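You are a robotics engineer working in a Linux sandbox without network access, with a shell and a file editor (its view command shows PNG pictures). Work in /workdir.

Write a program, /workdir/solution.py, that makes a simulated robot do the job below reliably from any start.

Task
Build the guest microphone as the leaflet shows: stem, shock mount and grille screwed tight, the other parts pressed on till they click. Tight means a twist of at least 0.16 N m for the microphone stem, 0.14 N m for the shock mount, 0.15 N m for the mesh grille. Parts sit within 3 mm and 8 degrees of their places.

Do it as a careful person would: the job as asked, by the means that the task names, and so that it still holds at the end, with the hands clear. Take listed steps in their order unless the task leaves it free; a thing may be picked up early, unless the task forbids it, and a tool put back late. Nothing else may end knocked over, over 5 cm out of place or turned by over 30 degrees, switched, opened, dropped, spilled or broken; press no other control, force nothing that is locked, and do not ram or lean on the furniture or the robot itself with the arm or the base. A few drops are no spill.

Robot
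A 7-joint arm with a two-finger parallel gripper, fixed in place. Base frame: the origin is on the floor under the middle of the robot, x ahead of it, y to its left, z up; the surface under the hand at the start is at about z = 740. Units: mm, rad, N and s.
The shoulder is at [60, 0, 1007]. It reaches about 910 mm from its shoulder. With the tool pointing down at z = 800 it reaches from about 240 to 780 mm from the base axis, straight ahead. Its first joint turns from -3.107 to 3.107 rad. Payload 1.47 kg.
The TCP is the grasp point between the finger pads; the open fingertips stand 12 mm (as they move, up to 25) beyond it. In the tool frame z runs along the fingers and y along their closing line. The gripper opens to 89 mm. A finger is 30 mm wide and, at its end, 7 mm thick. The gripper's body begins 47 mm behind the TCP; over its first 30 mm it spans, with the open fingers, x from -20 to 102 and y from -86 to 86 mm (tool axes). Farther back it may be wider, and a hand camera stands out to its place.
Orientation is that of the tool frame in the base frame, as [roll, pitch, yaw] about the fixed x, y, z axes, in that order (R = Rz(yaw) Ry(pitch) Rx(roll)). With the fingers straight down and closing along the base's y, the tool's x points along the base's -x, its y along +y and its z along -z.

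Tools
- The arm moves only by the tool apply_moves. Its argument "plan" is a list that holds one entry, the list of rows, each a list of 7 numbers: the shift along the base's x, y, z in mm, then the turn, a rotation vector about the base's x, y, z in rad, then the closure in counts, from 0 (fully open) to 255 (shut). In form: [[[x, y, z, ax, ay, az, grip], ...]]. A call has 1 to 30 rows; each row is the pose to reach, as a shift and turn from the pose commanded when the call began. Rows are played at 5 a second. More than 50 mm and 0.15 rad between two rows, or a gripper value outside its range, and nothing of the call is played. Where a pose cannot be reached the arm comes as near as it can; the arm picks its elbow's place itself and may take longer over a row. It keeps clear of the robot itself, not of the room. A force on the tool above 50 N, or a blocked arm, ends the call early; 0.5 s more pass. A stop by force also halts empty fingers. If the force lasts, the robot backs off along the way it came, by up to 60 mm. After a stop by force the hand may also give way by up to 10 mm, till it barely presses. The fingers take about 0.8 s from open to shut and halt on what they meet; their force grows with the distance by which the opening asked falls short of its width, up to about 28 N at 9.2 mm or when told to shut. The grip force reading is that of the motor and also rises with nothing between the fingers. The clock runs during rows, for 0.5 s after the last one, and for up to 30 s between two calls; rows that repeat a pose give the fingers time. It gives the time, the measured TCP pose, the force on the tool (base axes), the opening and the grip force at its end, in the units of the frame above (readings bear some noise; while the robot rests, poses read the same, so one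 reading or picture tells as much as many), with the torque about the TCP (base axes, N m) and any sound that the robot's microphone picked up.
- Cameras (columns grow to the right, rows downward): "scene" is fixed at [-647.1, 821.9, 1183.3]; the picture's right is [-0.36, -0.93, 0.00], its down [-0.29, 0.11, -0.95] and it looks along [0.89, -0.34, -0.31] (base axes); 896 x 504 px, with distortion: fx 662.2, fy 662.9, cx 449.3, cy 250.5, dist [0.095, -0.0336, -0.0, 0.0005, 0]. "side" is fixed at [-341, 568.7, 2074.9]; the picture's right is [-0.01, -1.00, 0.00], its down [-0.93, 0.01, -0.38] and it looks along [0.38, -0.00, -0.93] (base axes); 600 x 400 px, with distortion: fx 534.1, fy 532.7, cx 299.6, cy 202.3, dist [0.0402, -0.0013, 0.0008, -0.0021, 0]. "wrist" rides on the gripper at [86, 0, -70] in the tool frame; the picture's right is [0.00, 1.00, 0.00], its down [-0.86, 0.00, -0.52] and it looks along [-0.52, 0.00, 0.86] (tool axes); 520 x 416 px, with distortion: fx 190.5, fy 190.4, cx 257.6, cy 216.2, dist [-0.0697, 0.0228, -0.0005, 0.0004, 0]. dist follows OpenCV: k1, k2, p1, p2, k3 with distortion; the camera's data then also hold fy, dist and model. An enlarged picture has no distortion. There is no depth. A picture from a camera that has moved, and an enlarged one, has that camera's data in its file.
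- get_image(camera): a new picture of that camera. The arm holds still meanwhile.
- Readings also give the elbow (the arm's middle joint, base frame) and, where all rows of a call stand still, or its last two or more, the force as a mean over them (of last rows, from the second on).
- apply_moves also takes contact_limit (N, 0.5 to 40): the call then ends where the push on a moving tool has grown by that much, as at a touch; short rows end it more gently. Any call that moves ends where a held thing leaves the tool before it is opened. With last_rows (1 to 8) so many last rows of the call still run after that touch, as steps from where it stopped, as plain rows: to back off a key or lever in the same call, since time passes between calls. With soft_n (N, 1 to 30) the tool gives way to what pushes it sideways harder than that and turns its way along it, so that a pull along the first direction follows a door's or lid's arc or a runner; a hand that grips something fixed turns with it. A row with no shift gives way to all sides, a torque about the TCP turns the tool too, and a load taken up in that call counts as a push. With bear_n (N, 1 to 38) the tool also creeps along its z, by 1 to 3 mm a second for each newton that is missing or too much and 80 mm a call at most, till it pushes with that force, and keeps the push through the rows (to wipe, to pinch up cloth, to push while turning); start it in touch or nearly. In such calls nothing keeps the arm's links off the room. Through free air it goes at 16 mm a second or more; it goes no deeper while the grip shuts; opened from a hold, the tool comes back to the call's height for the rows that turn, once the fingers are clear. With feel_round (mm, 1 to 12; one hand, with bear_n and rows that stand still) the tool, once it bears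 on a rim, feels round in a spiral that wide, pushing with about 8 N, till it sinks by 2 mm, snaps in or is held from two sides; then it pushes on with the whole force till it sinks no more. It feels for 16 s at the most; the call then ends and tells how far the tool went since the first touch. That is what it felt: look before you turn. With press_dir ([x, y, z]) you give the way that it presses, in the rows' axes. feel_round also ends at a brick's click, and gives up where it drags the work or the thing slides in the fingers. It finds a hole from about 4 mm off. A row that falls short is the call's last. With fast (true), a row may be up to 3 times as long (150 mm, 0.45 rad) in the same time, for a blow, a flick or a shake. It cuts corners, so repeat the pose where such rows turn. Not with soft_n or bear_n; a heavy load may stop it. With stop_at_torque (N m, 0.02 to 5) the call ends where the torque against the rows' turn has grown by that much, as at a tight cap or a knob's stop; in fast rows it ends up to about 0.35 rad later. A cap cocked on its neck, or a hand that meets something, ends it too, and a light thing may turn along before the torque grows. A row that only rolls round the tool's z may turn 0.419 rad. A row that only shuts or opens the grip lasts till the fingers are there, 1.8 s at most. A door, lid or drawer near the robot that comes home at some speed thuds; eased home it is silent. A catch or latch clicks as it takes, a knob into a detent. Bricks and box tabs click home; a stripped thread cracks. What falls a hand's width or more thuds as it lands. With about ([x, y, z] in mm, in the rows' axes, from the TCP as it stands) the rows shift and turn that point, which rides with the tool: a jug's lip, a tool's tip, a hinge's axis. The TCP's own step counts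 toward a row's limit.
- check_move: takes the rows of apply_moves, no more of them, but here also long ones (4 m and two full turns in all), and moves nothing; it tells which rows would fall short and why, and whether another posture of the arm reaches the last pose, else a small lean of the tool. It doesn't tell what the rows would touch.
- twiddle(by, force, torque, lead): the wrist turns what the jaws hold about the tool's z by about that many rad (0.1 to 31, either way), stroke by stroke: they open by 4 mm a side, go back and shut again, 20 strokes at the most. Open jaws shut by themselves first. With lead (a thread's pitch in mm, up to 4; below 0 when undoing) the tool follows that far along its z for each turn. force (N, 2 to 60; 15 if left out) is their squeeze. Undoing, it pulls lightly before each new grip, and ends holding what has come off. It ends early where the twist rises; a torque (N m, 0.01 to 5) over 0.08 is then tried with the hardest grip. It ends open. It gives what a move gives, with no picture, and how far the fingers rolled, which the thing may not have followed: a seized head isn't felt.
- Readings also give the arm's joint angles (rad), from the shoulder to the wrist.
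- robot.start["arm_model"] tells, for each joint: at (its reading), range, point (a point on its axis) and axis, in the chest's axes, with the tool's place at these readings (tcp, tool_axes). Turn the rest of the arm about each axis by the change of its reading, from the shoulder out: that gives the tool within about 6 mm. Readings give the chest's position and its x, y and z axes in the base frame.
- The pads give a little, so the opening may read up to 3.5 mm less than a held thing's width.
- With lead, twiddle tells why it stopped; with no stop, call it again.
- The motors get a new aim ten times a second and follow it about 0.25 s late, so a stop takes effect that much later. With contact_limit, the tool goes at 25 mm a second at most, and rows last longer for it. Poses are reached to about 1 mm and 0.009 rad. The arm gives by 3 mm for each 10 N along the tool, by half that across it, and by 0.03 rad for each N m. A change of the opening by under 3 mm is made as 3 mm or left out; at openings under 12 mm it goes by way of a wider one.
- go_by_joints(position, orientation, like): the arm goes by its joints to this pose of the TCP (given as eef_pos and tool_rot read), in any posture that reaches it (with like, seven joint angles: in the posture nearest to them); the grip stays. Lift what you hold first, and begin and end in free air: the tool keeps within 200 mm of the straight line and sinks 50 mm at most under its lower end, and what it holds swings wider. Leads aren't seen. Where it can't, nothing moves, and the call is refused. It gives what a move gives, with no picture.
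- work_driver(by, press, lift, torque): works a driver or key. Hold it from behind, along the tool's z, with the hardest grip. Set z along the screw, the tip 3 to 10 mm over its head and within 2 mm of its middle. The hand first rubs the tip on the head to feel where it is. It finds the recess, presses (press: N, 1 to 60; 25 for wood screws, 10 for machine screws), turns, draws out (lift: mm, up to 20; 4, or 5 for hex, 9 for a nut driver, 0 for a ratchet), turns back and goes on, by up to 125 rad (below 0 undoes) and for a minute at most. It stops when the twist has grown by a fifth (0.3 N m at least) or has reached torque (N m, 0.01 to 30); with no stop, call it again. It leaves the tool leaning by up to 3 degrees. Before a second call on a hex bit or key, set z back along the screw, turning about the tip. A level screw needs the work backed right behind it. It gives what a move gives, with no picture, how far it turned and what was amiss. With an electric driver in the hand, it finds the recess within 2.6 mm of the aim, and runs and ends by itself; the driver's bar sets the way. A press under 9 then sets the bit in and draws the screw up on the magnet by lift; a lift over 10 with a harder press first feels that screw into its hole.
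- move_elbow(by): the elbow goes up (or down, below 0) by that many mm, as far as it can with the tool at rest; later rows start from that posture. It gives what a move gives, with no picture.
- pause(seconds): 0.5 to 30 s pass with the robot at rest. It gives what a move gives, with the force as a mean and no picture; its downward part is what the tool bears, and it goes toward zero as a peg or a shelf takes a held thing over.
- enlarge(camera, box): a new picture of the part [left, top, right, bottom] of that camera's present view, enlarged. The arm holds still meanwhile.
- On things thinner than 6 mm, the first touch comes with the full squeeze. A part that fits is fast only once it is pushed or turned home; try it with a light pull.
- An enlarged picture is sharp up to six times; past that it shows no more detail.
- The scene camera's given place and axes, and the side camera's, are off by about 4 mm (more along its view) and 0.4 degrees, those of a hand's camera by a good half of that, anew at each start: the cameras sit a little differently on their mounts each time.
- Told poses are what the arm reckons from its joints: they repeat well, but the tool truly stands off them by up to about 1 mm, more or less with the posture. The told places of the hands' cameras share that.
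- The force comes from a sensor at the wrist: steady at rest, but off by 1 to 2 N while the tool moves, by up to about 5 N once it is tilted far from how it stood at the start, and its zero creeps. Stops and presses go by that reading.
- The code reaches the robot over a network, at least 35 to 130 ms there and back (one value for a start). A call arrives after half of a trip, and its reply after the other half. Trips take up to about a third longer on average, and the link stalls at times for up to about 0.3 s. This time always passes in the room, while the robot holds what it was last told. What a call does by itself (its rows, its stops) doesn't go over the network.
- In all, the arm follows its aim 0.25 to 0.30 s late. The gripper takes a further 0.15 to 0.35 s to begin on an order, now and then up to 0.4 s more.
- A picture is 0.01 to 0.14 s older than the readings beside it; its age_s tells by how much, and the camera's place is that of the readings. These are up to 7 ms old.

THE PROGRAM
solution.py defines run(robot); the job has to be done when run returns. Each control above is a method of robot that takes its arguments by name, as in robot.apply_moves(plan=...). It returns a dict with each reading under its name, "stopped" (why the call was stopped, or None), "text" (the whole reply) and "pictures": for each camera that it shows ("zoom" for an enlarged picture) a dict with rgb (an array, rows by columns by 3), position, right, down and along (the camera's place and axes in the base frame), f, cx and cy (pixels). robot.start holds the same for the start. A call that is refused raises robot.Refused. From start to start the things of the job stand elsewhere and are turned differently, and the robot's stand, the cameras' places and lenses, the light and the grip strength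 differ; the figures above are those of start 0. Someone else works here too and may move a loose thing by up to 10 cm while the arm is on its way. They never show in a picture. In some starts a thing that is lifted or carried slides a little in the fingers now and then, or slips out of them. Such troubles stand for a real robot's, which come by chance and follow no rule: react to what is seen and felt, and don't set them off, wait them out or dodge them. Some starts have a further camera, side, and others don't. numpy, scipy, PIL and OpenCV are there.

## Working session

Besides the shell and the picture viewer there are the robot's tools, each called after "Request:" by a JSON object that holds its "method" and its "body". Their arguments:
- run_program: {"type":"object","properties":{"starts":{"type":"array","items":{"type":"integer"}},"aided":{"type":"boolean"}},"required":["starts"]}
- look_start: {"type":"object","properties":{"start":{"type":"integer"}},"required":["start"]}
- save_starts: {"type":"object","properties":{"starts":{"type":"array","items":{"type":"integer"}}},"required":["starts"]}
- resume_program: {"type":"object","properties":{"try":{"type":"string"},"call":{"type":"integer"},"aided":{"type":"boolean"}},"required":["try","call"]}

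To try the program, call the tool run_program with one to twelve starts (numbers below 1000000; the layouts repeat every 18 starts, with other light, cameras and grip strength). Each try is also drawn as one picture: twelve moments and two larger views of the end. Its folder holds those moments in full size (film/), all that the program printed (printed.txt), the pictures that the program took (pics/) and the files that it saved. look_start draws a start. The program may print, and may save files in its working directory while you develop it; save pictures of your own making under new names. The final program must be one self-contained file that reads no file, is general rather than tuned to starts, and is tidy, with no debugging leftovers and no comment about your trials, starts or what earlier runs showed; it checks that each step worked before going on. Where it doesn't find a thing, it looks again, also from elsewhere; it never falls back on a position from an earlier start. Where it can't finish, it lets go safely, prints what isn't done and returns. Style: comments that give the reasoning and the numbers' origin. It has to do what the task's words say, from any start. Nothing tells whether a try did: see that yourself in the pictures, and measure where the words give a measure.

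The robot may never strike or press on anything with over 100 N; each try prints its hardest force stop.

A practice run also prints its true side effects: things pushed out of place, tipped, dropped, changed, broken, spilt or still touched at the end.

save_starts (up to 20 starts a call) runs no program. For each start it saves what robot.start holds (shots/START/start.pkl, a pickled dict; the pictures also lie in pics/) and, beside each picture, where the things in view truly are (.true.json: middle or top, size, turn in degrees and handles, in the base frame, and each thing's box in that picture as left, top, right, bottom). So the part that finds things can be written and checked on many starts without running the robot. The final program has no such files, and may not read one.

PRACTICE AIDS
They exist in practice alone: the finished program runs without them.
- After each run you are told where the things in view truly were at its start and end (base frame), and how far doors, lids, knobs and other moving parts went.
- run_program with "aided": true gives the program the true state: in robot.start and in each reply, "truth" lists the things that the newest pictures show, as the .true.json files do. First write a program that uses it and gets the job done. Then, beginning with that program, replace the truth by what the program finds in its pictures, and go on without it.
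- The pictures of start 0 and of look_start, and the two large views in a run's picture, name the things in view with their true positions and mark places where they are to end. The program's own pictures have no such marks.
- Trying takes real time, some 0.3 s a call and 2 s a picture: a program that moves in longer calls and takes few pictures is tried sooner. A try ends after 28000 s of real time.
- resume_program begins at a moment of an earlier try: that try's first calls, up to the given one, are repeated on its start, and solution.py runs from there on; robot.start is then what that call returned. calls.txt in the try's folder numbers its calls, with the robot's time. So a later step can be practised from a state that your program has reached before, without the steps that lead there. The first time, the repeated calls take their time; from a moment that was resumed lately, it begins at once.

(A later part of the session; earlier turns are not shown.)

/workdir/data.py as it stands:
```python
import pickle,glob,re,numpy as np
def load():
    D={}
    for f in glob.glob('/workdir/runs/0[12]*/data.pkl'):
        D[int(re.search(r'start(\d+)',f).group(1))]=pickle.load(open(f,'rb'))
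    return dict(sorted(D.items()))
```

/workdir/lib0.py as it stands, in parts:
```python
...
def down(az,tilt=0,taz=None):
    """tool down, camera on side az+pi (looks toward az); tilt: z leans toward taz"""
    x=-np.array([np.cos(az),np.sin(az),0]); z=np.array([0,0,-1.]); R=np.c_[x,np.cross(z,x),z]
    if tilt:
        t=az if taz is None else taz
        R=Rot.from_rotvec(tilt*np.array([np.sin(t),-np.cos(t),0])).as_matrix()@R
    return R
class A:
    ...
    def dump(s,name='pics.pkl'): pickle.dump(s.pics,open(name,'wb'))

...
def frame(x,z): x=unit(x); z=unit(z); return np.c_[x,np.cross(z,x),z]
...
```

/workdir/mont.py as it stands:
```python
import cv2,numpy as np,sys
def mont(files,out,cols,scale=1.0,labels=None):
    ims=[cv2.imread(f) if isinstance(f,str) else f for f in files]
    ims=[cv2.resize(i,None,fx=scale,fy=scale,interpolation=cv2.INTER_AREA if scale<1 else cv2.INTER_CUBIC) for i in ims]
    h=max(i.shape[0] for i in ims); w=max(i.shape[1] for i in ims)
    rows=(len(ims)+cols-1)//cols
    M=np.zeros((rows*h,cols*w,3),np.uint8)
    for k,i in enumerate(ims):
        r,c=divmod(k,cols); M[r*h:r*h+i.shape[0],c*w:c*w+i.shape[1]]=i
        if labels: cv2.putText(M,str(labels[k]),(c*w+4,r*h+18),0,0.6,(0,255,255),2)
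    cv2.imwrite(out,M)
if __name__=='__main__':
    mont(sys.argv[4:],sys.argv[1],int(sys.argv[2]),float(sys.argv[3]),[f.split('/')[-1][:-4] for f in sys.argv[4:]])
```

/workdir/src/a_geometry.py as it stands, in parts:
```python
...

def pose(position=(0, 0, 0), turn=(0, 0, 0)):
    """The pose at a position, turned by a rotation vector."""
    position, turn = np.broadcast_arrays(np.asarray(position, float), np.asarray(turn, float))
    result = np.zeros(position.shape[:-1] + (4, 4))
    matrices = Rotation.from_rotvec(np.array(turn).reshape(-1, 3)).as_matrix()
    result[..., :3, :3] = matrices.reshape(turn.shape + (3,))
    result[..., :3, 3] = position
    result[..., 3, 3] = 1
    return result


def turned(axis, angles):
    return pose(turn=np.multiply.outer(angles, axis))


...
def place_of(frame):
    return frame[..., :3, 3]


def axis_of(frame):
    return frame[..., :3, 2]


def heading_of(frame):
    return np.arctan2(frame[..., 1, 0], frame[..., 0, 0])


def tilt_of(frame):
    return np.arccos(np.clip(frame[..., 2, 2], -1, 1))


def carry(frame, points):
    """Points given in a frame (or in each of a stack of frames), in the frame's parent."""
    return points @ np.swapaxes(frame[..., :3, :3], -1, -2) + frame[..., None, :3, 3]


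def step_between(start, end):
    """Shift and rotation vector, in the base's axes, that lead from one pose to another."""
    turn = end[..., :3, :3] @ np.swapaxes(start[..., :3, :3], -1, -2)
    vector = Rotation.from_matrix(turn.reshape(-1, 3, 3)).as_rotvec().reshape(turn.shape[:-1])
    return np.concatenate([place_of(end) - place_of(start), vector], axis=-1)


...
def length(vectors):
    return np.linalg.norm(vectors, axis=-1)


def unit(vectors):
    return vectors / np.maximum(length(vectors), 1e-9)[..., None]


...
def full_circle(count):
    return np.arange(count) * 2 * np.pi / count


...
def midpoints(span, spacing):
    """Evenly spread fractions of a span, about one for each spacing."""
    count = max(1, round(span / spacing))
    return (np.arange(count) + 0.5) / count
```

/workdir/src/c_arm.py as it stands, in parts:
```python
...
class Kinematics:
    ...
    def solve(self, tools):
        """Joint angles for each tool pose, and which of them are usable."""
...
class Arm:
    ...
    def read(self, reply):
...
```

View /workdir/v/a.png

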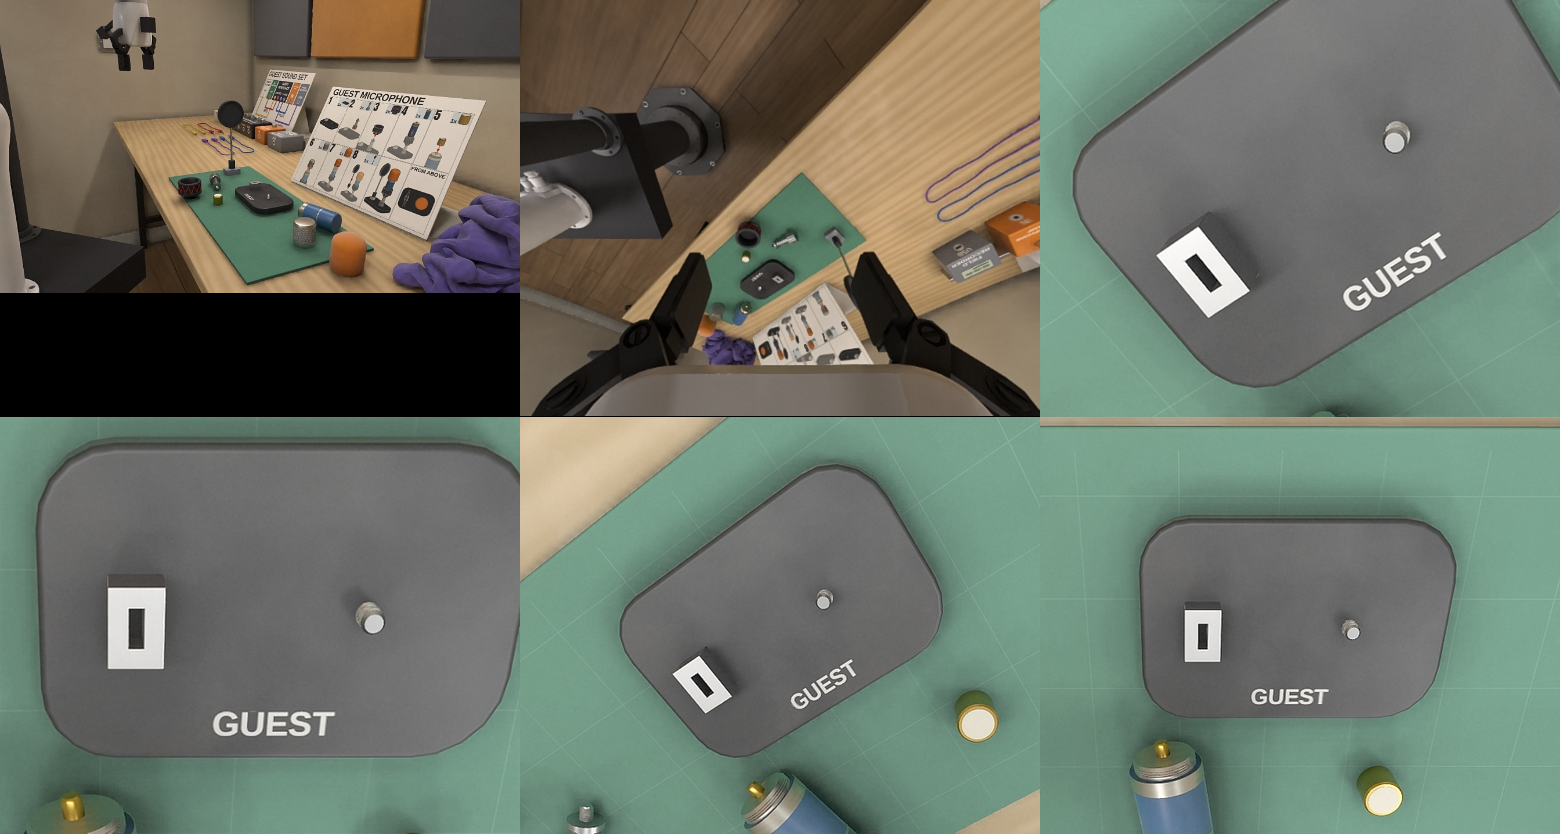

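```bash
cd /workdir/src && cat > b_things.py <<'EOF'


# ----------------------------------------------------------------------------------------------
# Shapes: one description serves to see a thing and to keep clear of it
# ----------------------------------------------------------------------------------------------

BOARD, WOOD, STEEL, BLACK, GREY, WHITE, BLUE, GOLD, ORANGE = range(9)


class Loft:
    """A rectangular core (none, for a round thing), swept up z with a changing radius round it.

    The profile lists (radius, height, colour of the surface that ends there). It begins in the
    middle of the underside and ends in the middle of the top, or of the floor of a bore.
    """

    def __init__(self, profile, core=(0, 0), at=(0, 0, 0), turn=(0, 0, 0)):
        self.frame, self.core = pose(at, turn), np.array(core, float)
        self.corners = np.array([(0, profile[0][1])] + [corner[:2] for corner in profile], float)
        self.colours = [corner[2] for corner in profile]
        self.inner, self.outward = self._ring()
        along = unit(np.diff(self.corners, axis=0))
        self.normals = [self.outward * rise - UP * spread for spread, rise in along]

    def _ring(self):
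        """Points round the core, and the outward direction at each."""
        inner, angles = [], []
        signs = np.array([[1, 1], [-1, 1], [-1, -1], [1, -1], [1, 1]])
        for quarter, (here, onward) in enumerate(zip(signs * self.core, signs[1:] * self.core)):
            side = np.linspace(here, onward, int(length(onward - here) / 2) + 1)[1:]
            inner += [here] * 17 + list(side)
            angles += list(quarter + np.arange(17) / 16) + [quarter + 1] * len(side)
        angles, flat = np.array(angles) * np.pi / 2, np.zeros(len(angles))
        return np.c_[inner, flat], np.c_[np.cos(angles), np.sin(angles), flat]

    def _rim(self, index):
        radius, height = self.corners[index]
        return self.inner * (radius > 0) + self.outward * radius + UP * height

    def _rows(self, band, spacing):
        low, high = self._rim(band), self._rim(band + 1)
        return [low + (high - low) * t for t in midpoints(length(high - low).max(), spacing)]

    @staticmethod
    def _thinned(row, spacing):
        along = np.append(0, np.cumsum(length(np.diff(row, axis=0))))
        return np.searchsorted(along, midpoints(along[-1], spacing) * along[-1])

    def _placed(self, points, directions, *numbers):
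        columns = [carry(self.frame, points)] + [d @ self.frame[:3, :3].T for d in directions]
        return np.column_stack(columns + [np.broadcast_to(n, len(points)) for n in numbers])

    def spots(self, spacing):
        """Surface samples as rows of point, normal, colour and area."""
        for band, colour in enumerate(self.colours):
            rows = self._rows(band, spacing)
            width = length(self._rim(band + 1) - self._rim(band)).mean() / len(rows)
            for row in rows:
                keep = self._thinned(row, spacing)
                area = width * length(np.diff(row, axis=0)).sum() / len(keep)
                yield self._placed(row[keep], [self.normals[band][keep]], colour, area)

    def edges(self, spacing):
        """Edge samples as rows of point, tangent, the two faces' normals, and whether the edge
        shows as a line when it is not on the outline."""
        for index in range(1, len(self.colours)):
            rim, below, above = self._rim(index), self.normals[index - 1], self.normals[index]
            keep = self._thinned(rim, min(spacing, 0.35 * (self.corners[index, 0] + self.core[0])))
            marked = self.colours[index - 1] != self.colours[index] or below[0] @ above[0] < 0.3
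            tangents = np.cross(UP, self.outward[keep])
            yield self._placed(rim[keep], [tangents, below[keep], above[keep]], marked)
        for band, normals in enumerate(self.normals):
            if self.corners[band + 1, 1] - self.corners[band, 1] > 2.5:  # a wall can be an outline
                bends = length(np.roll(normals, -1, axis=0) - normals) > 1e-6
                tangents = unit(self._rim(band + 1) - self._rim(band))[bends]
                faces = [normals[bends], np.roll(normals, -1, axis=0)[bends]]
                for row in self._rows(band, spacing):
                    yield self._placed(row[bends], [tangents, *faces], False)

    def distance(self, points):
        """Distance from the solid, below zero inside it; a bore counts as filled."""
        local = carry(np.linalg.inv(self.frame), points)
        beyond = np.abs(local[:, :2]) - self.core
        radial = length(np.maximum(beyond, 0)) + np.minimum(beyond.max(1), 0)
        least = np.full(len(points), np.inf)
        for (r0, z0), (r1, z1) in zip(self.corners, self.corners[1:]):
            if z1 > z0:
                height = np.clip(local[:, 2], z0, z1)
                aside = radial - np.interp(height, (z0, z1), (r0, r1))
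                over = local[:, 2] - height
                least = np.minimum(least, np.where(over, np.hypot(aside.clip(0), over), aside))
        return least


def block(size, colour, top=None, **placing):
    """A box that stands on its origin."""
    profile = [(0.2, 0, colour), (0.2, size[2], colour), (0, size[2], top or colour)]
    return Loft(profile, core=np.array(size[:2]) / 2 - 0.2, **placing)


class Shape:
    def __init__(self, *lofts, spacing=2.5):
        self.lofts = lofts
        spots = np.concatenate([row for loft in lofts for row in loft.spots(spacing)])
        # 300 spots, drawn by area, are enough to score a pose by its colours.
        draw = np.random.default_rng(0).choice(len(spots), 300, p=spots[:, 7] / spots[:, 7].sum())
        self.spots, self.normals = spots[draw, :3], spots[draw, 3:6]
        self.colours = spots[draw, 6].astype(int)
        edges = np.concatenate([row for loft in lofts for row in loft.edges(spacing)])
        self.edges, self.tangents, self.before, self.after = np.split(edges[:, :12], 4, axis=1)
        self.marked = edges[:, 12] > 0
        self.centre = (self.edges.min(0) + self.edges.max(0)) / 2
        self.radius = length(self.edges - self.centre).max()

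    def distance(self, frame, points):
        local = carry(np.linalg.inv(frame), points.reshape(-1, 3))
        least = length(local - self.centre) - self.radius
        near = least < 65  # beyond that the enclosing ball is good enough
        least[near] = np.min([loft.distance(local[near]) for loft in self.lofts], axis=0)
        return least.reshape(points.shape[:-1])


# ----------------------------------------------------------------------------------------------
# The things. Sizes in mm are measured from close pictures.
# ----------------------------------------------------------------------------------------------

TABLE_Z = 740.0
BOARD_Z = 746.0
BOARD_SIZE = np.array([580.0, 260.0])
STUD_AT = np.array([28.0, 0.0, 0.0])  # on the foot
SOCKET_AT = np.array([-48.0, 0.0, 0.0])

BOARD_SHAPE = Shape(block((*BOARD_SIZE, BOARD_Z - TABLE_Z), BOARD), spacing=8)
HOLDER_SHAPE = Shape(block((32, 40, 16), GREY))
LEAFLET_SHAPE = Shape(block((420, 306, 1), WHITE, at=(0, 76.5, 132.5), turn=EX * np.pi / 3),
                      spacing=8)
FOOT_SHAPE = Shape(
    Loft([(25, 0, BLACK), (25, 17, BLACK), (24, 18, BLACK), (0, 18, GREY)], core=(55, 27)),
    block((18, 26, 16), BLACK, top=WHITE, at=SOCKET_AT + UP * 18),
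    block((5, 13, 0.05), WHITE, top=BLACK, at=SOCKET_AT + UP * 34),
    Loft([(3.75, 18, STEEL), (3.75, 28, STEEL), (3, 29, STEEL), (0, 29, WHITE)], at=STUD_AT))
STEM_SHAPE = Shape(Loft([
    (15, 0, STEEL), (15, 20, STEEL), (8, 20, STEEL), (8, 56, STEEL), (10, 56, STEEL),
    (10, 60, STEEL), (3.75, 60, STEEL), (3.75, 70, STEEL), (0, 70, STEEL)]))
MOUNT_SHAPE = Shape(Loft([
    (15, 0, BLACK), (15, 12, BLACK), (29, 12, BLACK), (29, 43, BLACK), (28, 44, BLACK),
    (21.5, 44, GREY), (21.5, 18, BLACK), (0, 18, BLACK)]))
BODY_SHAPE = Shape(Loft([
    (19, 0, BLUE), (21, 2, BLUE), (21, 34, BLUE), (21, 36, STEEL), (21, 70, BLUE), (21, 80, STEEL),
    (18, 80, STEEL), (18, 87, STEEL), (3.75, 87, STEEL), (3.75, 95, GOLD), (0, 95, GOLD)]))
CAPSULE_SHAPE = Shape(Loft([
    (11.5, 0, GOLD), (11.5, 21, GOLD), (10.5, 22, GOLD), (9, 22, GOLD), (0, 22, WHITE)]),
    spacing=1.8)
GRILLE_SHAPE = Shape(Loft([
    (21.5, 0, STEEL), (21.5, 42, GREY), (19.5, 45, STEEL), (0, 46, WHITE)]))
FOAM_SHAPE = Shape(Loft([
    (27, 0, ORANGE), (29, 2, ORANGE), (29, 50, ORANGE), (27, 55, ORANGE), (22, 58, ORANGE),
    (0, 58, ORANGE)]))
SCREEN_SHAPE = Shape(
    block((4, 12, 16), STEEL),
    block((13, 16, 26), BLACK, at=UP * 16),
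    Loft([(2.75, 42, STEEL), (2.75, 142, STEEL), (0, 142, STEEL)]),
    Loft([(35, -4, GREY), (40, -4, BLACK), (40, 4, BLACK), (35, 4, BLACK), (0, 4, GREY)],
         at=UP * 182, turn=EY * np.pi / 2))


@dataclass(eq=False)
class Thing:
    name: str
    shape: Shape
    pose: np.ndarray = None

    @property
    def centre(self):
        return carry(self.pose, self.shape.centre[None])[0]


class Room:
    """Where things are believed to be."""

    def __init__(self):
        self.things = []

    def distance(self, points, ignore=()):
        least = points[..., 2] - TABLE_Z
        for thing in self.things:
            if thing.pose is not None and thing not in ignore:
                least = np.minimum(least, thing.shape.distance(thing.pose, points))
        return least
EOF
cat > d_vision.py <<'EOF'


# ----------------------------------------------------------------------------------------------
# Seeing
# ----------------------------------------------------------------------------------------------

class View:
    """An enlarged (so undistorted) picture, and the camera's pose."""

    def __init__(self, picture):
        # Logarithms make contrasts the same in light and shade; the 20 keeps black's grain down.
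        self.logs = cv2.GaussianBlur(np.log(picture["rgb"].astype(np.float32) + 20), (0, 0), 0.9)
        self.focal, self.middle = picture["f"], np.array([picture["cx"], picture["cy"]])
        self.frame = pose(picture["position"])
        self.frame[:3, :3] = np.transpose([picture[axis] for axis in ("right", "down", "along")])

    @property
    def eye(self):
        return place_of(self.frame)

    def local(self, points):
        return (points - self.eye) @ self.frame[:3, :3]

    def pixels(self, points):
        local = self.local(points)
        return self.middle + self.focal * local[..., :2] / np.maximum(local[..., 2:], 1)

    def sample(self, image, pixels):
        """An image's values at a 2-D array of pixels; NaN where they fall outside."""
        return cv2.remap(image, pixels.astype(np.float32), None, cv2.INTER_LINEAR,
                         borderMode=cv2.BORDER_CONSTANT, borderValue=[np.nan] * 4)


def hidden(points, eye, things):
    """Which of the points lie behind these things, as seen from the eye."""
    strides = np.r_[1.5, 3, 5, np.arange(8, 40, 4), np.arange(40, 300, 7)]
    rays = points[:, None] + unit(eye - points)[:, None] * strides[:, None]
    covered = np.zeros(len(points), bool)
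    for thing in things:
        covered |= thing.shape.distance(thing.pose, rays).min(1) < -0.5
    return covered


def visible_edges(thing, view, others):
    """Indices of the edge samples that should show in this view."""
    shape = thing.shape
    towards = unit(carry(np.linalg.inv(thing.pose), view.eye[None]) - shape.edges)
    faces = ((shape.before * towards).sum(1) > 0) * 1 + ((shape.after * towards).sum(1) > 0)
    crosswise = np.abs((shape.tangents * towards).sum(1)) < 0.97
    chosen = np.flatnonzero(crosswise & ((faces == 1) | (faces == 2) & shape.marked))
    return chosen[~hidden(carry(thing.pose, shape.edges[chosen]), view.eye, [thing, *others])]


def edge_misses(view, points, tangents, reach):
    """Looks for the picture's edge within reach (mm) across each of these edge samples.

    Gives for those in the picture: the points, how far off the edge lies (mm), how clear it is
    (0 to 1), and the direction in which the point would have to go.
    """
    pixels = view.pixels(points)
    along = unit(view.pixels(points + 0.1 * tangents) - pixels)
    across = along[:, ::-1] * [1, -1]
    local = view.local(points)
    per_mm = view.focal / local[:, 2]
    offsets = np.linspace(-1, 1, 25) * np.maximum(reach * per_mm, 2.5)[:, None]
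    line = pixels[:, None] + across[:, None] * offsets[..., None]
    slope = sum(side * view.sample(view.logs, line + (side * across + aside * along)[:, None])
                for side in (-1, 1) for aside in (-2, 0, 2)) / 3
    inside = np.isfinite(slope).all(axis=(1, 2))
    strength = np.nan_to_num(length(slope))
    # Steps of 0.15 (in logs, over 2 px) are well above the board's lines and the wood's grain.
    clear = strength[:, 1:-1] ** 2 / (strength[:, 1:-1] ** 2 + 0.15 ** 2)
    peaks = (strength[:, 1:-1] >= strength[:, :-2]) & (strength[:, 1:-1] > strength[:, 2:])
    nearness = np.exp(-0.7 * np.linspace(-1, 1, 25)[1:-1] ** 2)
    rows, best = np.arange(len(points)), np.argmax(clear * peaks * nearness, axis=1)
    a, b, c = (strength[rows, best + k] for k in range(3))
    between = np.clip(0.5 * (c - a) / np.maximum(2 * b - a - c, 1e-6), -0.5, 0.5)
    miss = (offsets[rows, best + 1] + between * (offsets[:, 1] - offsets[:, 0])) / per_mm
    way = np.c_[across, -(across * local[:, :2]).sum(1) / local[:, 2]] @ view.frame[:3, :3].T
    return points[inside], miss[inside], (clear * peaks)[rows, best][inside], way[inside]


def fit_edges(thing, views, spread, others=(), reaches=(5, 4, 3, 2, 1.3, 1.3), camera_spread=0):
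    """Moves the thing's pose till its edges lie on those of the pictures.

    The spread tells how far it may be off (shift in mm, turn in rad; 0 holds it). With a camera
    spread, the camera's seat on the hand is fitted too and the views are corrected. Gives the
    share of the edges that were found in place, and the correction of the camera.
    """
    spreads = np.r_[spread, np.broadcast_to(camera_spread, 6)]
    moved, correction, support = np.zeros(12), np.eye(4), 0.0
    for reach in reaches:
        rows, misses, clears = [], [], []
        for view in views:
            chosen = visible_edges(thing, view, others)
            if not len(chosen):
                continue
            points, miss, clear, way = edge_misses(
                view, carry(thing.pose, thing.shape.edges[chosen]),
                thing.shape.tangents[chosen] @ thing.pose[:3, :3].T, reach)
            seen_way = way @ view.frame[:3, :3]
            rows.append(np.c_[way, np.cross(points - thing.centre, way),
                              -seen_way, -np.cross(view.local(points), seen_way)] * spreads)
            misses.append(miss)
            clears.append(clear)
        if sum(map(len, misses)) < 12:
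            return 0.0, correction
        rows, misses, clears = map(np.concatenate, (rows, misses, clears))
        step = np.zeros(12)
        for _ in range(4):  # reweighted least squares, so that stray edges count for little
            weights = clears / (1 + ((misses - rows @ step) / (0.3 * reach)) ** 2)
            normal = rows.T @ (rows * weights[:, None]) + np.eye(12)
            step = np.linalg.solve(normal, rows.T @ (weights * misses) - moved)
        support = np.mean(clears * np.exp(-((misses - rows @ step) / 0.8) ** 2))
        moved, step, centre = moved + step, step * spreads, thing.centre
        thing.pose = pose(centre + step[:3], step[3:6]) @ pose(-centre) @ thing.pose
        correction = correction @ pose(step[6:9], step[9:])
        for view in views:
            view.frame = view.frame @ pose(step[6:9], step[9:])
    return support, correction
EOF
cd /workdir && cat > dev.py <<'EOF'
import glob,time,pickle
exec(''.join(open(f).read() for f in sorted(glob.glob('/workdir/src/[a-z]_*.py'))))
from data import load
from mont import mont
np.set_printoptions(precision=2,suppress=True,linewidth=170)
def draw(view,rgb,things,others=(),scale=1):
    im=cv2.resize((255*(rgb[:,:,::-1]/255)**0.75).astype(np.uint8),None,fx=scale,fy=scale,interpolation=cv2.INTER_CUBIC)
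    for t in things:
        if t.pose is None: continue
        c=visible_edges(t,view,others)
        for u in (view.pixels(carry(t.pose,t.shape.edges[c]))+0.5)*scale-0.5:
            if np.abs(u).max()<5000: cv2.circle(im,tuple((u*8).round().astype(int)),6,(0,0,255),-1,cv2.LINE_AA,3)
    return im
SH={'microphone stem':STEM_SHAPE,'shock mount':MOUNT_SHAPE,'microphone body':BODY_SHAPE,'microphone capsule':CAPSULE_SHAPE,'mesh grille':GRILLE_SHAPE,'foam cover':FOAM_SHAPE,'pop screen':SCREEN_SHAPE,'microphone foot':FOOT_SHAPE}
EOF
cat > t1.py <<'EOF'
from dev import *
D=load(); C={}; ims=[]
for n,d in D.items():
    t=d['shots'][-1]['truth']['microphone foot']
    S=[s for s in d['shots'] if s['tag'] in('microphone foot','socket')]
    V=[View(s['pic']) for s in S]
    f=Thing('f',FOOT_SHAPE,pose([*t['centre'][:2],746],UP*np.radians(t['yaw'])))
    t0=time.time()
    sup,c=fit_edges(f,V,[20,20,0,0,0,.1],reaches=(8,6,4,3,2,1.3,1.3),camera_spread=[2.5]*3+[.005]*3)
    C[n]=c
    print(n,len(V),round(sup,2),place_of(f.pose)[:2]-t['centre'][:2],round(np.degrees(heading_of(f.pose))-t['yaw'],2),place_of(c),np.degrees(step_between(np.eye(4),c)[3:]),round(time.time()-t0,1))
    if n==24: ims=[draw(v,s['pic']['rgb'],[f],scale=1.5) for v,s in zip(V,S)][1:4:2]
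pickle.dump(C,open('cal.pkl','wb')); mont(ims,'v/a.png',2)
EOF
python3 t1.py
```

```text
0 8 0.65 [-1.42  1.12] 0.05 [-3.48 -0.01 -3.47] [-0.43  0.52 -0.08] 0.5
3 8 0.62 [-1.46 -0.5 ] -0.02 [-1.7  -0.6  -9.53] [-0.13  0.17  0.19] 0.5
19 8 0.63 [-0.52  0.87] -0.02 [-4.51  0.14 -0.35] [-0.22  0.36  0.31] 0.5
20 8 0.64 [0.09 1.09] 0.06 [-4.99 -1.46 -1.52] [-0.14  0.5   0.2 ] 0.5
22 8 0.63 [0.58 1.08] -0.2 [-1.85 -2.   -0.25] [-0.35  0.1   0.37] 0.5
23 8 0.66 [0.36 0.6 ] 0.0 [-3.75  1.77 -5.42] [ 0.01  0.24 -0.  ] 0.5
24 8 0.66 [-0.29  0.61] 0.03 [-1.96 -1.45 -1.55] [-0.54  0.46  0.06] 0.5
25 8 0.62 [-0.63  0.72] 0.19 [-2.63 -0.46 -1.56] [-0.43  0.35 -0.2 ] 0.5
26 8 0.6 [-1.61 -0.98] 0.04 [-4.63 -1.14 -3.78] [-0.06  0.55  0.1 ] 0.5
27 8 0.68 [-0.03  1.01] 0.19 [-0.85 -0.68 -5.92] [-0.12  0.47 -0.21] 0.5
28 8 0.61 [-1.61 -0.54] -0.01 [-5.9  -0.55  0.87] [-0.52  0.65  0.03] 0.5
29 8 0.66 [0.61 0.33] -0.07 [ 0.52 -2.07 -0.32] [-0.24  0.18  0.06] 0.5
30 8 0.66 [-0.67 -0.52] 0.24 [-2.03 -1.19  0.7 ] [-0.19  0.77  0.02] 0.5
31 8 0.65 [-0.95  0.2 ] 0.11 [-3.94 -0.93 -0.41] [-0.11  0.32  0.16] 0.5
32 8 0.62 [-1.09 -0.34] -0.09 [ 0.04 -0.12 -3.66] [0.08 0.09 0.01] 0.5
33 8 0.67 [-0.06  0.99] -0.14 [-3.    1.66  0.23] [-0.17  0.5   0.3 ] 0.5
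35 8 0.59 [-1.83  0.28] 0.14 [-3.04  1.25 -4.7 ] [-0.43  0.33  0.16] 0.5
```

View /workdir/v/a.png

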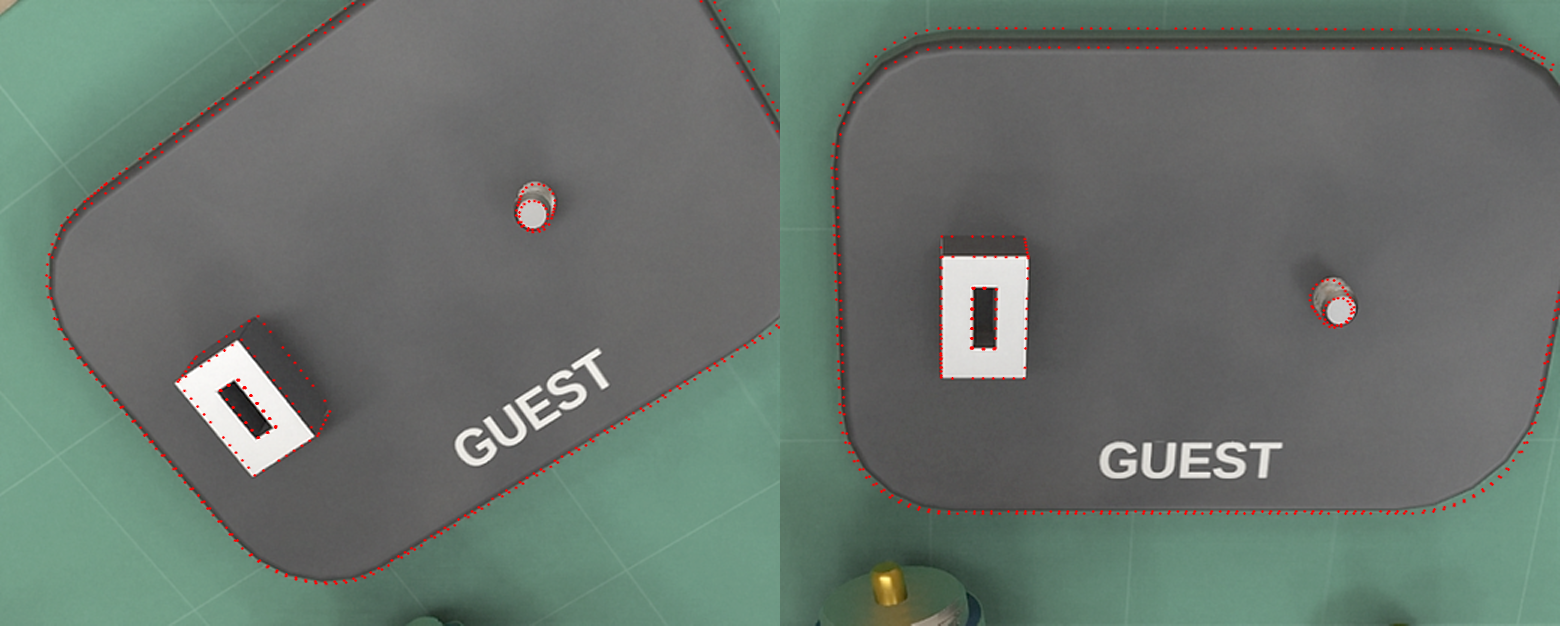

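```bash
cd /workdir && cat > dims.py <<'EOF'
from dev import *
import copy
def sharp(thing,V,k=0.4):
    m=[];c=[]
    for v in V:
        ch=visible_edges(thing,v,())
        if not len(ch): continue
        _,a,b,_=edge_misses(v,carry(thing.pose,thing.shape.edges[ch]),thing.shape.tangents[ch]@thing.pose[:3,:3].T,1.5); m.append(a);c.append(b)
    m=np.concatenate(m);c=np.concatenate(c)
    return np.mean(c*np.exp(-(m/k)**2))
def optimise(make,P,cases,spread,cam=0,steps=(1,0.5,0.25),rounds=2):
    def ev(P,keep=False):
        sh=make(**P); s=[]
        for c in cases:
            V=[copy.copy(v) for v in c['V']]; t=Thing('x',sh,c['pose'])
            fit_edges(t,V,spread,reaches=(2,1.3) if keep else (1.3,),camera_spread=cam); s.append(sharp(t,V))
            if keep: c['V']=V; c['pose']=t.pose
        return np.mean(s)
    best=ev(P,True); best=ev(P)
    for st in steps:
        for r in range(rounds):
            ch=False
            for k in P:
                for sg in (1,-1):
                    ok=False
                    while True:
                        Q=dict(P); Q[k]=P[k]+sg*st
                        s=ev(Q)
                        if s>best+2e-4: best=s;P=Q;ok=ch=True
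                        else: break
                    if ok: break
            ev(P,True); best=ev(P)
            if not ch: break
        print(st,round(best,3),P,flush=True)
    return P
if __name__=='__main__':
    D=load(); C=pickle.load(open('cal.pkl','rb')); cases=[]
    for n in (0,20,24,29,33):
        d=D[n]; t=d['shots'][-1]['truth']['microphone foot']
        V=[View(s['pic']) for s in d['shots'] if s['tag'] in('microphone foot','socket')]
        for v in V: v.frame=v.frame@C[n]
        cases.append(dict(V=V,pose=pose([*t['centre'][:2],746],UP*np.radians(t['yaw']))))
    def make(r,cb,hb,ct,ht,sx,sy,tx,ty,sr,sh):
        return Shape(Loft([(r-cb, 0, BLACK),(r,hb,BLACK), (r, 18-ht, BLACK), (r-ct, 18, BLACK), (0, 18, GREY)], core=(80-r, 52-r)),
    block((sx, sy, 16), BLACK, top=WHITE, at=SOCKET_AT + UP * 18),
    block((tx, ty, 0.05), WHITE, top=BLACK, at=SOCKET_AT + UP * 34),
    Loft([(3.75, 18, STEEL), (3.75, sh-1, STEEL), (sr, sh, STEEL), (0, sh, WHITE)], at=STUD_AT))
    optimise(make,dict(r=26.,cb=2.,hb=2.,ct=2.,ht=2.,sx=18.,sy=26.,tx=5.,ty=13.,sr=3.,sh=29.),cases,[20,20,0,0,0,.1],[2.5]*3+[.005]*3,steps=(1,0.4))
EOF
time python3 dims.py
```

```text
1 0.56 {'r': 26.0, 'cb': 2.0, 'hb': 4.0, 'ct': 1.0, 'ht': 3.0, 'sx': 18.0, 'sy': 26.0, 'tx': 5.0, 'ty': 13.0, 'sr': 3.0, 'sh': 29.0}
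0.4 0.574 {'r': 26.4, 'cb': 2.0, 'hb': 4.800000000000001, 'ct': 1.0, 'ht': 3.0, 'sx': 18.0, 'sy': 26.0, 'tx': 4.6, 'ty': 13.0, 'sr': 3.0, 'sh': 28.6}
real	1m3.558s
user	1m3.535s
sys	0m0.216s
```

```bash
cd /workdir && python3 - <<'EOF'
import re
p='src/b_things.py'; s=open(p).read()
s=s.replace("Loft([(25, 0, BLACK), (25, 17, BLACK), (24, 18, BLACK), (0, 18, GREY)], core=(55, 27)),","Loft([(24, 0, BLACK), (26, 4, BLACK), (26, 15, BLACK), (25, 18, BLACK), (0, 18, GREY)],\n         core=(54, 26)),")
s=s.replace("block((5, 13, 0.05)","block((4.7, 12.8, 0.05)")
open(p,'w').write(s)
EOF
python3 t1.py
cat > t2.py <<'EOF'
from dev import *
D=load(); C=pickle.load(open('cal.pkl','rb')); P={}
for name in list(SH)[:7]:
    for n,d in D.items():
        t=d['shots'][-1]['truth'][name]
        S=[s for s in d['shots'] if s['tag']==name]; V=[View(s['pic']) for s in S]
        for v in V: v.frame=v.frame@C[n]
        best=(-1,None); sh=SH[name]
        for az in (full_circle(16) if t['tilt']>45 else full_circle(6) if t['tilt']>2 else [np.radians(t['yaw'])]):
            T=pose(t['centre'],UP*az)@turned(EY,np.radians(t['tilt']))@pose(-sh.centre)
            th=Thing(name,sh,T); s,_=fit_edges(th,V,[3,3,3,.15,.15,.15],reaches=(5,3,2))
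            if s>best[0]: best=(s,th.pose)
        th=Thing(name,sh,best[1]); s,_=fit_edges(th,V,[3,3,3,.15,.15,.15],reaches=(2,1.3,1.3))
        P[n,name]=th.pose
        print(name[-7:],n,len(V),round(s,2),(th.centre-t['centre']).round(1),round(np.degrees(tilt_of(th.pose))-t['tilt'],1),end=' | ')
    print()
pickle.dump(P,open('poses.pkl','wb'))
EOF
time python3 t2.py
```

```text
0 8 0.71 [-1.22  1.  ] -0.06 [-1.4   0.   -1.85] [-0.35  0.22 -0.03] 0.4
3 8 0.69 [-1.46 -0.49] -0.0 [-0.4  -0.43 -8.15] [-0.05  0.    0.11] 0.4
19 8 0.7 [-0.33  0.71] -0.16 [-2.31 -0.03  1.29] [-0.17  0.04  0.36] 0.4
20 8 0.7 [0.42 0.93] -0.14 [-2.03 -1.85  0.42] [-0.1   0.06  0.3 ] 0.4
22 8 0.7 [0.63 0.9 ] -0.29 [-0.68 -1.91  1.13] [-0.28 -0.08  0.43] 0.4
23 8 0.72 [0.35 0.48] -0.05 [-1.24  1.25 -3.36] [ 0.01 -0.13 -0.07] 0.4
24 8 0.72 [-0.1   0.46] -0.11 [ 0.13 -1.65  0.07] [-0.5   0.15  0.13] 0.4
25 8 0.68 [-0.42  0.62] 0.09 [-0.48 -0.19  0.14] [-0.31  0.04 -0.16] 0.4
26 8 0.66 [-1.47 -1.09] -0.11 [-2.99 -1.41 -2.32] [-0.03  0.31  0.14] 0.4
27 8 0.72 [0.18 0.89] 0.04 [ 1.51 -0.74 -4.26] [-0.05  0.12 -0.15] 0.4
28 8 0.67 [-1.5  -0.61] -0.07 [-4.82 -0.62  2.16] [-0.47  0.49  0.07] 0.4
29 8 0.71 [0.47 0.19] 0.01 [ 1.61 -1.23  2.31] [-0.01  0.01 -0.1 ] 0.4
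30 8 0.72 [-0.46 -0.68] 0.08 [ 0.3  -1.22  2.41] [-0.12  0.43  0.08] 0.4
31 8 0.7 [-0.8   0.03] -0.06 [-1.67 -1.04  1.33] [-0.05 -0.02  0.2 ] 0.4
32 8 0.67 [-1.12 -0.44] -0.07 [ 1.26  0.17 -2.17] [ 0.17 -0.04 -0.12] 0.4
33 8 0.73 [-0.09  0.8 ] -0.21 [-1.31  1.43  2.17] [-0.13  0.24  0.29] 0.4
35 8 0.66 [-1.69  0.14] 0.04 [-1.33  1.16 -3.15] [-0.37  0.08  0.19] 0.4
ne stem 0 2 0.44 [-1.5  0.7  0.7] -2.0 | ne stem 3 3 0.43 [-0.5 -1.4 -0.3] 1.3 | ne stem 19 3 0.44 [-0.4  0.4  0.1] -2.3 | ne stem 20 3 0.44 [0.1 1.  0.4] -2.4 | ne stem 22 3 0.51 [-0.1  0.2  1.5] -0.5 | ne stem 23 3 0.42 [0.7 0.2 1.8] -2.9 | ne stem 24 2 0.42 [-0.6  0.9 -2. ] 4.8 | ne stem 25 2 0.43 [-0.9  0.3 -1.8] 0.7 | ne stem 26 3 0.44 [-0.9 -1.3 -0.7] -1.3 | ne stem 27 2 0.45 [0.3 0.9 0.9] -1.6 | ne stem 28 3 0.43 [ 0.3 -0.7  0.6] -0.6 | ne stem 29 3 0.48 [ 0.9  0.1 -0.3] -0.3 | ne stem 30 3 0.41 [-1.5 -0.8 -0.2] -0.9 | ne stem 31 3 0.34 [-0.8  0.2  0.2] -1.9 | ne stem 32 3 0.44 [-0.8 -0.9  0.9] -1.6 | ne stem 33 3 0.51 [-0.9  1.1  0.6] -0.3 | ne stem 35 3 0.4 [-1.7  0.1  0.7] -1.9 | 
k mount 0 3 0.64 [-1.9  1.   0.7] -0.1 | k mount 3 3 0.62 [-1.4 -1.1  2. ] 0.4 | k mount 19 0 0.0 [0. 0. 0.] 0.0 | k mount 20 2 0.63 [0.3 1.6 1. ] 0.8 | k mount 22 3 0.59 [0.6 0.2 1.8] 0.3 | k mount 23 2 0.66 [1.3 0.1 1.3] 0.6 | k mount 24 3 0.66 [0.4 0.8 1.4] 0.3 | k mount 25 2 0.63 [-0.7  0.7  1. ] 0.6 | k mount 26 2 0.56 [-1.1 -1.2  2. ] 0.6 | k mount 27 2 0.6 [-0.4  1.9  0.2] -2.4 | k mount 28 3 0.59 [-0.4 -1.4  0.4] 0.5 | k mount 29 3 0.63 [0.2 0.8 0.9] 0.5 | k mount 30 2 0.7 [-0.6 -0.9  0.5] 0.3 | k mount 31 2 0.66 [-0.3  1.   1.1] 0.5 | k mount 32 3 0.57 [-0.6 -1.2  2.2] 0.4 | k mount 33 3 0.69 [-0.5  1.1  1.2] 0.1 | k mount 35 2 0.57 [-2.4  0.5 -0.7] -1.7 | 
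ne body 0 3 0.57 [-1.6  1.4  0.5] 0.2 | ne body 3 3 0.61 [-1.5 -0.8  0.5] 0.3 | ne body 19 3 0.57 [-0.1  0.7  0.4] 0.2 | ne body 20 3 0.62 [0.3 1.6 0.7] 0.3 | ne body 22 3 0.55 [ 0.   0.1 -0.2] 1.0 | ne body 23 3 0.59 [1.1 0.5 0.7] 0.5 | ne body 24 3 0.61 [0.1 0.9 0.7] 0.5 | ne body 25 3 0.55 [-0.2  0.9  0.5] 1.2 | ne body 26 3 0.59 [-0.9 -1.6  0.2] 0.6 | ne body 27 3 0.57 [-0.1  1.7  1.1] 0.7 | ne body 28 3 0.52 [-0.5 -0.2  1.4] 0.2 | ne body 29 3 0.64 [0.9 0.2 0.3] 0.9 | ne body 30 3 0.55 [-0.6  0.1  0.8] 0.6 | ne body 31 3 0.5 [-0.1  0.4  1.1] 0.8 | ne body 32 3 0.56 [-0.7 -1.   1.8] 0.5 | ne body 33 3 0.55 [-0.2  1.2  1.1] 0.7 | ne body 35 3 0.53 [-1.8  0.3  0.1] 0.9 | 
capsule 0 3 0.69 [-1.5  0.8  0.7] 0.4 | capsule 3 3 0.64 [-1.1 -0.5  1.7] 0.6 | capsule 19 2 0.74 [ 0.1  1.6 -0.1] 0.7 | capsule 20 2 0.76 [ 1.3  0.9 -0.3] 0.3 | capsule 22 3 0.7 [ 0.8 -0.3  0. ] -0.6 | capsule 23 3 0.7 [ 0.5 -0.1  0.8] 0.1 | capsule 24 3 0.68 [-0.3  0.8  1.3] 1.2 | capsule 25 3 0.72 [-0.8  0.5  1. ] 0.4 | capsule 26 3 0.64 [-0.7 -1.4  2.1] 0.5 | capsule 27 3 0.72 [0.  1.1 0.9] -1.8 | capsule 28 3 0.54 [-0.6 -0.9  1.5] 1.7 | capsule 29 3 0.76 [0.3 0.3 0.5] 0.4 | capsule 30 3 0.66 [-1.4 -0.6  1.7] 0.7 | capsule 31 3 0.59 [0.1 0.  1. ] 1.0 | capsule 32 3 0.51 [-0.8 -1.2  1. ] 2.4 | capsule 33 3 0.74 [0.1 0.8 1.8] 0.2 | capsule 35 3 0.68 [-1.5  1.1  1.6] 0.4 | 
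 grille 0 3 0.57 [-1.5  1.5 -0.9] 0.2 |  grille 3 3 0.55 [-1.1 -0.2 -0.7] 0.2 |  grille 19 3 0.52 [-0.7  1.3 -1.2] -0.3 |  grille 20 3 0.55 [ 0.7  0.7 -1.2] 0.3 |  grille 22 3 0.55 [ 0.3  0.7 -1.1] 0.3 |  grille 23 3 0.47 [ 0.9  0.8 -0.6] 0.2 |  grille 24 3 0.61 [ 0.3  0.4 -1.2] 0.0 |  grille 25 3 0.53 [-0.5  0.4 -0.7] 0.2 |  grille 26 3 0.53 [-1.5 -0.3  0.4] 0.1 |  grille 27 3 0.61 [ 0.1  1.8 -0.3] 0.1 |  grille 28 3 0.46 [-1.4  0.6 -1.2] 0.6 |  grille 29 3 0.61 [ 0.5 -0.5 -0.6] 0.1 |  grille 30 3 0.57 [-0.4  0.2 -0.7] 0.0 |  grille 31 3 0.54 [-0.2  1.  -0.7] 0.1 |  grille 32 3 0.53 [-0.5 -1.3 -0.1] 0.3 |  grille 33 3 0.58 [-0.6  1.3 -0.5] 0.1 |  grille 35 3 0.49 [-1.2  1.8 -0.8] 0.3 | 
m cover 0 3 0.69 [-1.4  0.8 -4.1] 0.4 | m cover 3 3 0.59 [-0.6 -0.2 -3. ] 0.2 | m cover 19 3 0.41 [-1.1  0.2 -3.2] -0.3 | m cover 20 3 0.56 [ 0.2  1.7 -5.3] 0.2 | m cover 22 3 0.44 [ 0.6  1.1 -5.4] -2.7 | m cover 23 3 0.48 [ 0.9  0.1 -0.2] 0.8 | m cover 24 3 0.61 [-0.5  0.8 -4.2] 0.3 | m cover 25 3 0.64 [-0.2  0.3 -3.1] 0.1 | m cover 26 3 0.67 [-0.6 -0.8 -2.9] 0.2 | m cover 27 3 0.54 [-0.1  1.  -3.8] 0.1 | m cover 28 3 0.53 [-2.4  0.8 -5.1] 0.4 | m cover 29 3 0.71 [ 0.5 -0.6 -3.4] 0.0 | m cover 30 3 0.65 [-1.1 -0.2 -3.8] 0.7 | m cover 31 3 0.49 [-0.7  0.6 -2.1] -0.8 | m cover 32 3 0.61 [-0.3 -0.8 -2.1] 0.3 | m cover 33 3 0.55 [-0.3  0.9 -2.7] 0.9 | m cover 35 3 0.37 [-1.4  1.8 -4. ] 0.5 | 
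 screen 0 2 0.61 [-2.3  1.4 -0.1] 0.1 |  screen 3 3 0.51 [-0.9 -1.2  0.3] 0.2 |  screen 19 2 0.58 [-1.2  1.4 -0.8] 0.2 |  screen 20 2 0.67 [ 0.2  1.6 -0.9] 0.1 |  screen 22 3 0.56 [ 1.4  0.6 -0.1] 0.2 |  screen 23 2 0.62 [0.4 0.8 0.4] 0.2 |  screen 24 2 0.65 [ 0.1  0.8 -0.3] 0.1 |  screen 25 2 0.63 [-0.8  1.  -0.5] 0.1 |  screen 26 2 0.57 [-0.4 -0.6  1.1] 0.1 |  screen 27 2 0.65 [-1.2  1.  -0.1] 0.1 |  screen 28 2 0.56 [-1.   0.2 -1.3] 0.3 |  screen 29 3 0.58 [0.4 1.1 0.3] 0.1 |  screen 30 2 0.68 [-2.  -0.6 -0.4] 0.0 |  screen 31 2 0.58 [-0.9  0.8  0.5] 0.1 |  screen 32 3 0.55 [-0.7 -1.2  0.7] 0.1 |  screen 33 2 0.64 [-0.6  1.4  0.6] 0.2 |  screen 35 2 0.51 [-3.1  0.3  0.2] 0.2 | 
real	0m15.626s
user	0m15.611s
sys	0m0.216s
```

```bash
cd /workdir && cat > dims2.py <<'EOF'
from dims import *
import sys
D=load(); C=pickle.load(open('cal.pkl','rb')); PO=pickle.load(open('poses.pkl','rb'))
def cases(name):
    out=[]
    for n,d in D.items():
        t=d['shots'][-1]['truth'][name]
        V=[View(s['pic']) for s in d['shots'] if s['tag']==name]
        if len(V)<2 or t['tilt'] not in (0,90,96): continue
        for v in V: v.frame=v.frame@C[n]
        T=PO[n,name]; c=carry(T,SH[name].centre[None])[0]; c[2]=t['centre'][2]; a=axis_of(T)
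        az=np.arctan2(a[1],a[0]) if t['tilt'] else np.radians(t['yaw'])
        out.append(dict(V=V,pose=pose(c,UP*az)@turned(EY,np.radians(t['tilt']))@pose(-SH[name].centre)))
    return out[:10]
S=[3,3,0,0,0,.1]
L=lambda *p,**k:Loft([(*q,STEEL) if len(q)==2 else q for q in p],**k)
jobs={
'microphone stem':(lambda r1,h1,r2,h2,r3,h3,r4:Shape(L((r1,0),(r1,h1),(r2,h1),(r2,h2),(r3,h2),(r3,h3),(r4,h3),(r4,70),(0,70))),dict(r1=15.,h1=20.,r2=8.,h2=56.,r3=10.,h3=60.,r4=3.75)),
'shock mount':(lambda h,ro,c,ri,rb:Shape(L((15,0),(15,h),(rb,h),(ro,44-c),(ro-c,44),(ri,44,GREY),(ri,18),(0,18))),dict(h=12.,ro=29.,c=1.,ri=21.5,rb=29.)),
'microphone body':(lambda c,b0,b1,b2,b3,rt,b4,rp,r:Shape(L((r-c,0,BLUE),(r,c,BLUE),(r,b0,BLUE),(r,b1),(r,b2,BLUE),(r,b3),(rt,b3),(rt,b4),(rp,b4),(rp,95,GOLD),(0,95,GOLD))),dict(c=2.,b0=34.,b1=36.,b2=70.,b3=80.,rt=18.,b4=87.,rp=3.75,r=21.)),
'microphone capsule':(lambda r,c,w,cb:Shape(L((r-cb,0),(r,cb),(r,22-c),(r-c,22),(w,22),(0,22,WHITE)),spacing=1.8),dict(r=11.5,c=1.,w=9.,cb=.6)),
'mesh grille':(lambda rb,r,h1,r2,h2,h3:Shape(L((rb,0),(r,h1,GREY),(r2,h2),(0,46,WHITE))),dict(rb=21.5,r=21.5,h1=40.,r2=19.5,h2=44.,h3=0)),
'foam cover':(lambda r,cb,h1,r2,h2,r3,h3:Shape(L((r-cb,0),(r,cb),(r,h1),(r2,h2),(r3,h3),(0,58))),dict(r=29.,cb=2.,h1=46.,r2=26.,h2=53.,r3=19.,h3=57.)),
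'pop screen':(lambda bx,by,bh,rr,ri,ro,t,zc:Shape(block((4,12,16),STEEL),block((bx,by,bh),BLACK,at=UP*16),L((rr,16+bh),(rr,142),(0,142)),Loft([(ri,-t,GREY),(ro,-t,BLACK),(ro,t,BLACK),(ri,t,BLACK),(0,t,GREY)],at=UP*zc,turn=EY*np.pi/2)),dict(bx=13.,by=16.,bh=26.,rr=2.75,ri=35.,ro=40.,t=4.,zc=182.)),
}
for name in list(jobs)[int(sys.argv[1])::2]:
    print(name); optimise(*jobs[name],cases(name),S,steps=(1,0.4),rounds=3)
EOF
(OMP_NUM_THREADS=1 python3 dims2.py 0 > d0.txt & OMP_NUM_THREADS=1 python3 dims2.py 1 > d1.txt; wait); cat d0.txt d1.txt | sed 's/0000000[0-9]*//g; s/9999999[0-9]*/9/g'
cat > t3.py <<'EOF'
from dev import *
import sys
D=load(); C=pickle.load(open('cal.pkl','rb')); PO=pickle.load(open('poses.pkl','rb')); ims=[]
n=int(sys.argv[1])
for name in list(SH)[:7]+['pop screen']:
    s=[s for s in D[n]['shots'] if s['tag']==name][len(ims)==7]; v=View(s['pic']); v.frame=v.frame@C[n]
    th=Thing(name,SH[name],PO[n,name]); sc=1 if 'pop' in name else 1.7; im=draw(v,s['pic']['rgb'],[th],scale=sc)
    c=(v.pixels(th.centre)*sc).astype(int); c=np.maximum(c,190)
    ims.append(im[c[1]-190:c[1]+190,c[0]-190:c[0]+190])
mont(ims,'v/a.png',4)
EOF
python3 t3.py 29
```

```text
microphone stem
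1 0.346 {'r1': 15.0, 'h1': 19.0, 'r2': 8.0, 'h2': 56.0, 'r3': 11.0, 'h3': 60.0, 'r4': 0.75}
0.4 0.348 {'r1': 15.0, 'h1': 19.0, 'r2': 8.0, 'h2': 56.0, 'r3': 11.4, 'h3': 60.0, 'r4': 0.75}
microphone body
1 0.476 {'c': 2.0, 'b0': 34.0, 'b1': 36.0, 'b2': 71.0, 'b3': 80.0, 'rt': 17.0, 'b4': 87.0, 'rp': 3.75, 'r': 21.0}
0.4 0.478 {'c': 2.0, 'b0': 34.0, 'b1': 36.0, 'b2': 71.0, 'b3': 80.0, 'rt': 17.0, 'b4': 87.0, 'rp': 3.35, 'r': 21.0}
mesh grille
1 0.458 {'rb': 21.5, 'r': 21.5, 'h1': 39.0, 'r2': 19.5, 'h2': 45.0, 'h3': 0}
0.4 0.46 {'rb': 21.5, 'r': 21.5, 'h1': 38.6, 'r2': 19.5, 'h2': 45.0, 'h3': 0}
pop screen
1 0.483 {'bx': 13.0, 'by': 16.0, 'bh': 27.0, 'rr': 2.75, 'ri': 35.0, 'ro': 39.0, 't': 4.0, 'zc': 183.0}
0.4 0.499 {'bx': 12.6, 'by': 16.4, 'bh': 27.0, 'rr': 2.75, 'ri': 35.0, 'ro': 39.0, 't': 4.0, 'zc': 182.6}
shock mount
1 0.487 {'h': 14.0, 'ro': 29.0, 'c': 1.0, 'ri': 22.5, 'rb': 29.0}
0.4 0.592 {'h': 14.4, 'ro': 29.0, 'c': 1.0, 'ri': 22.9, 'rb': 29.0}
microphone capsule
1 0.496 {'r': 11.5, 'c': 1.0, 'w': 9.0, 'cb': 0.6}
0.4 0.495 {'r': 11.5, 'c': 1.0, 'w': 9.0, 'cb': 0.6}
foam cover
1 0.542 {'r': 29.0, 'cb': 2.0, 'h1': 45.0, 'r2': 26.0, 'h2': 54.0, 'r3': 19.0, 'h3': 57.0}
0.4 0.544 {'r': 29.0, 'cb': 2.4, 'h1': 45.0, 'r2': 26.0, 'h2': 54.4, 'r3': 19.0, 'h3': 57.0}
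```

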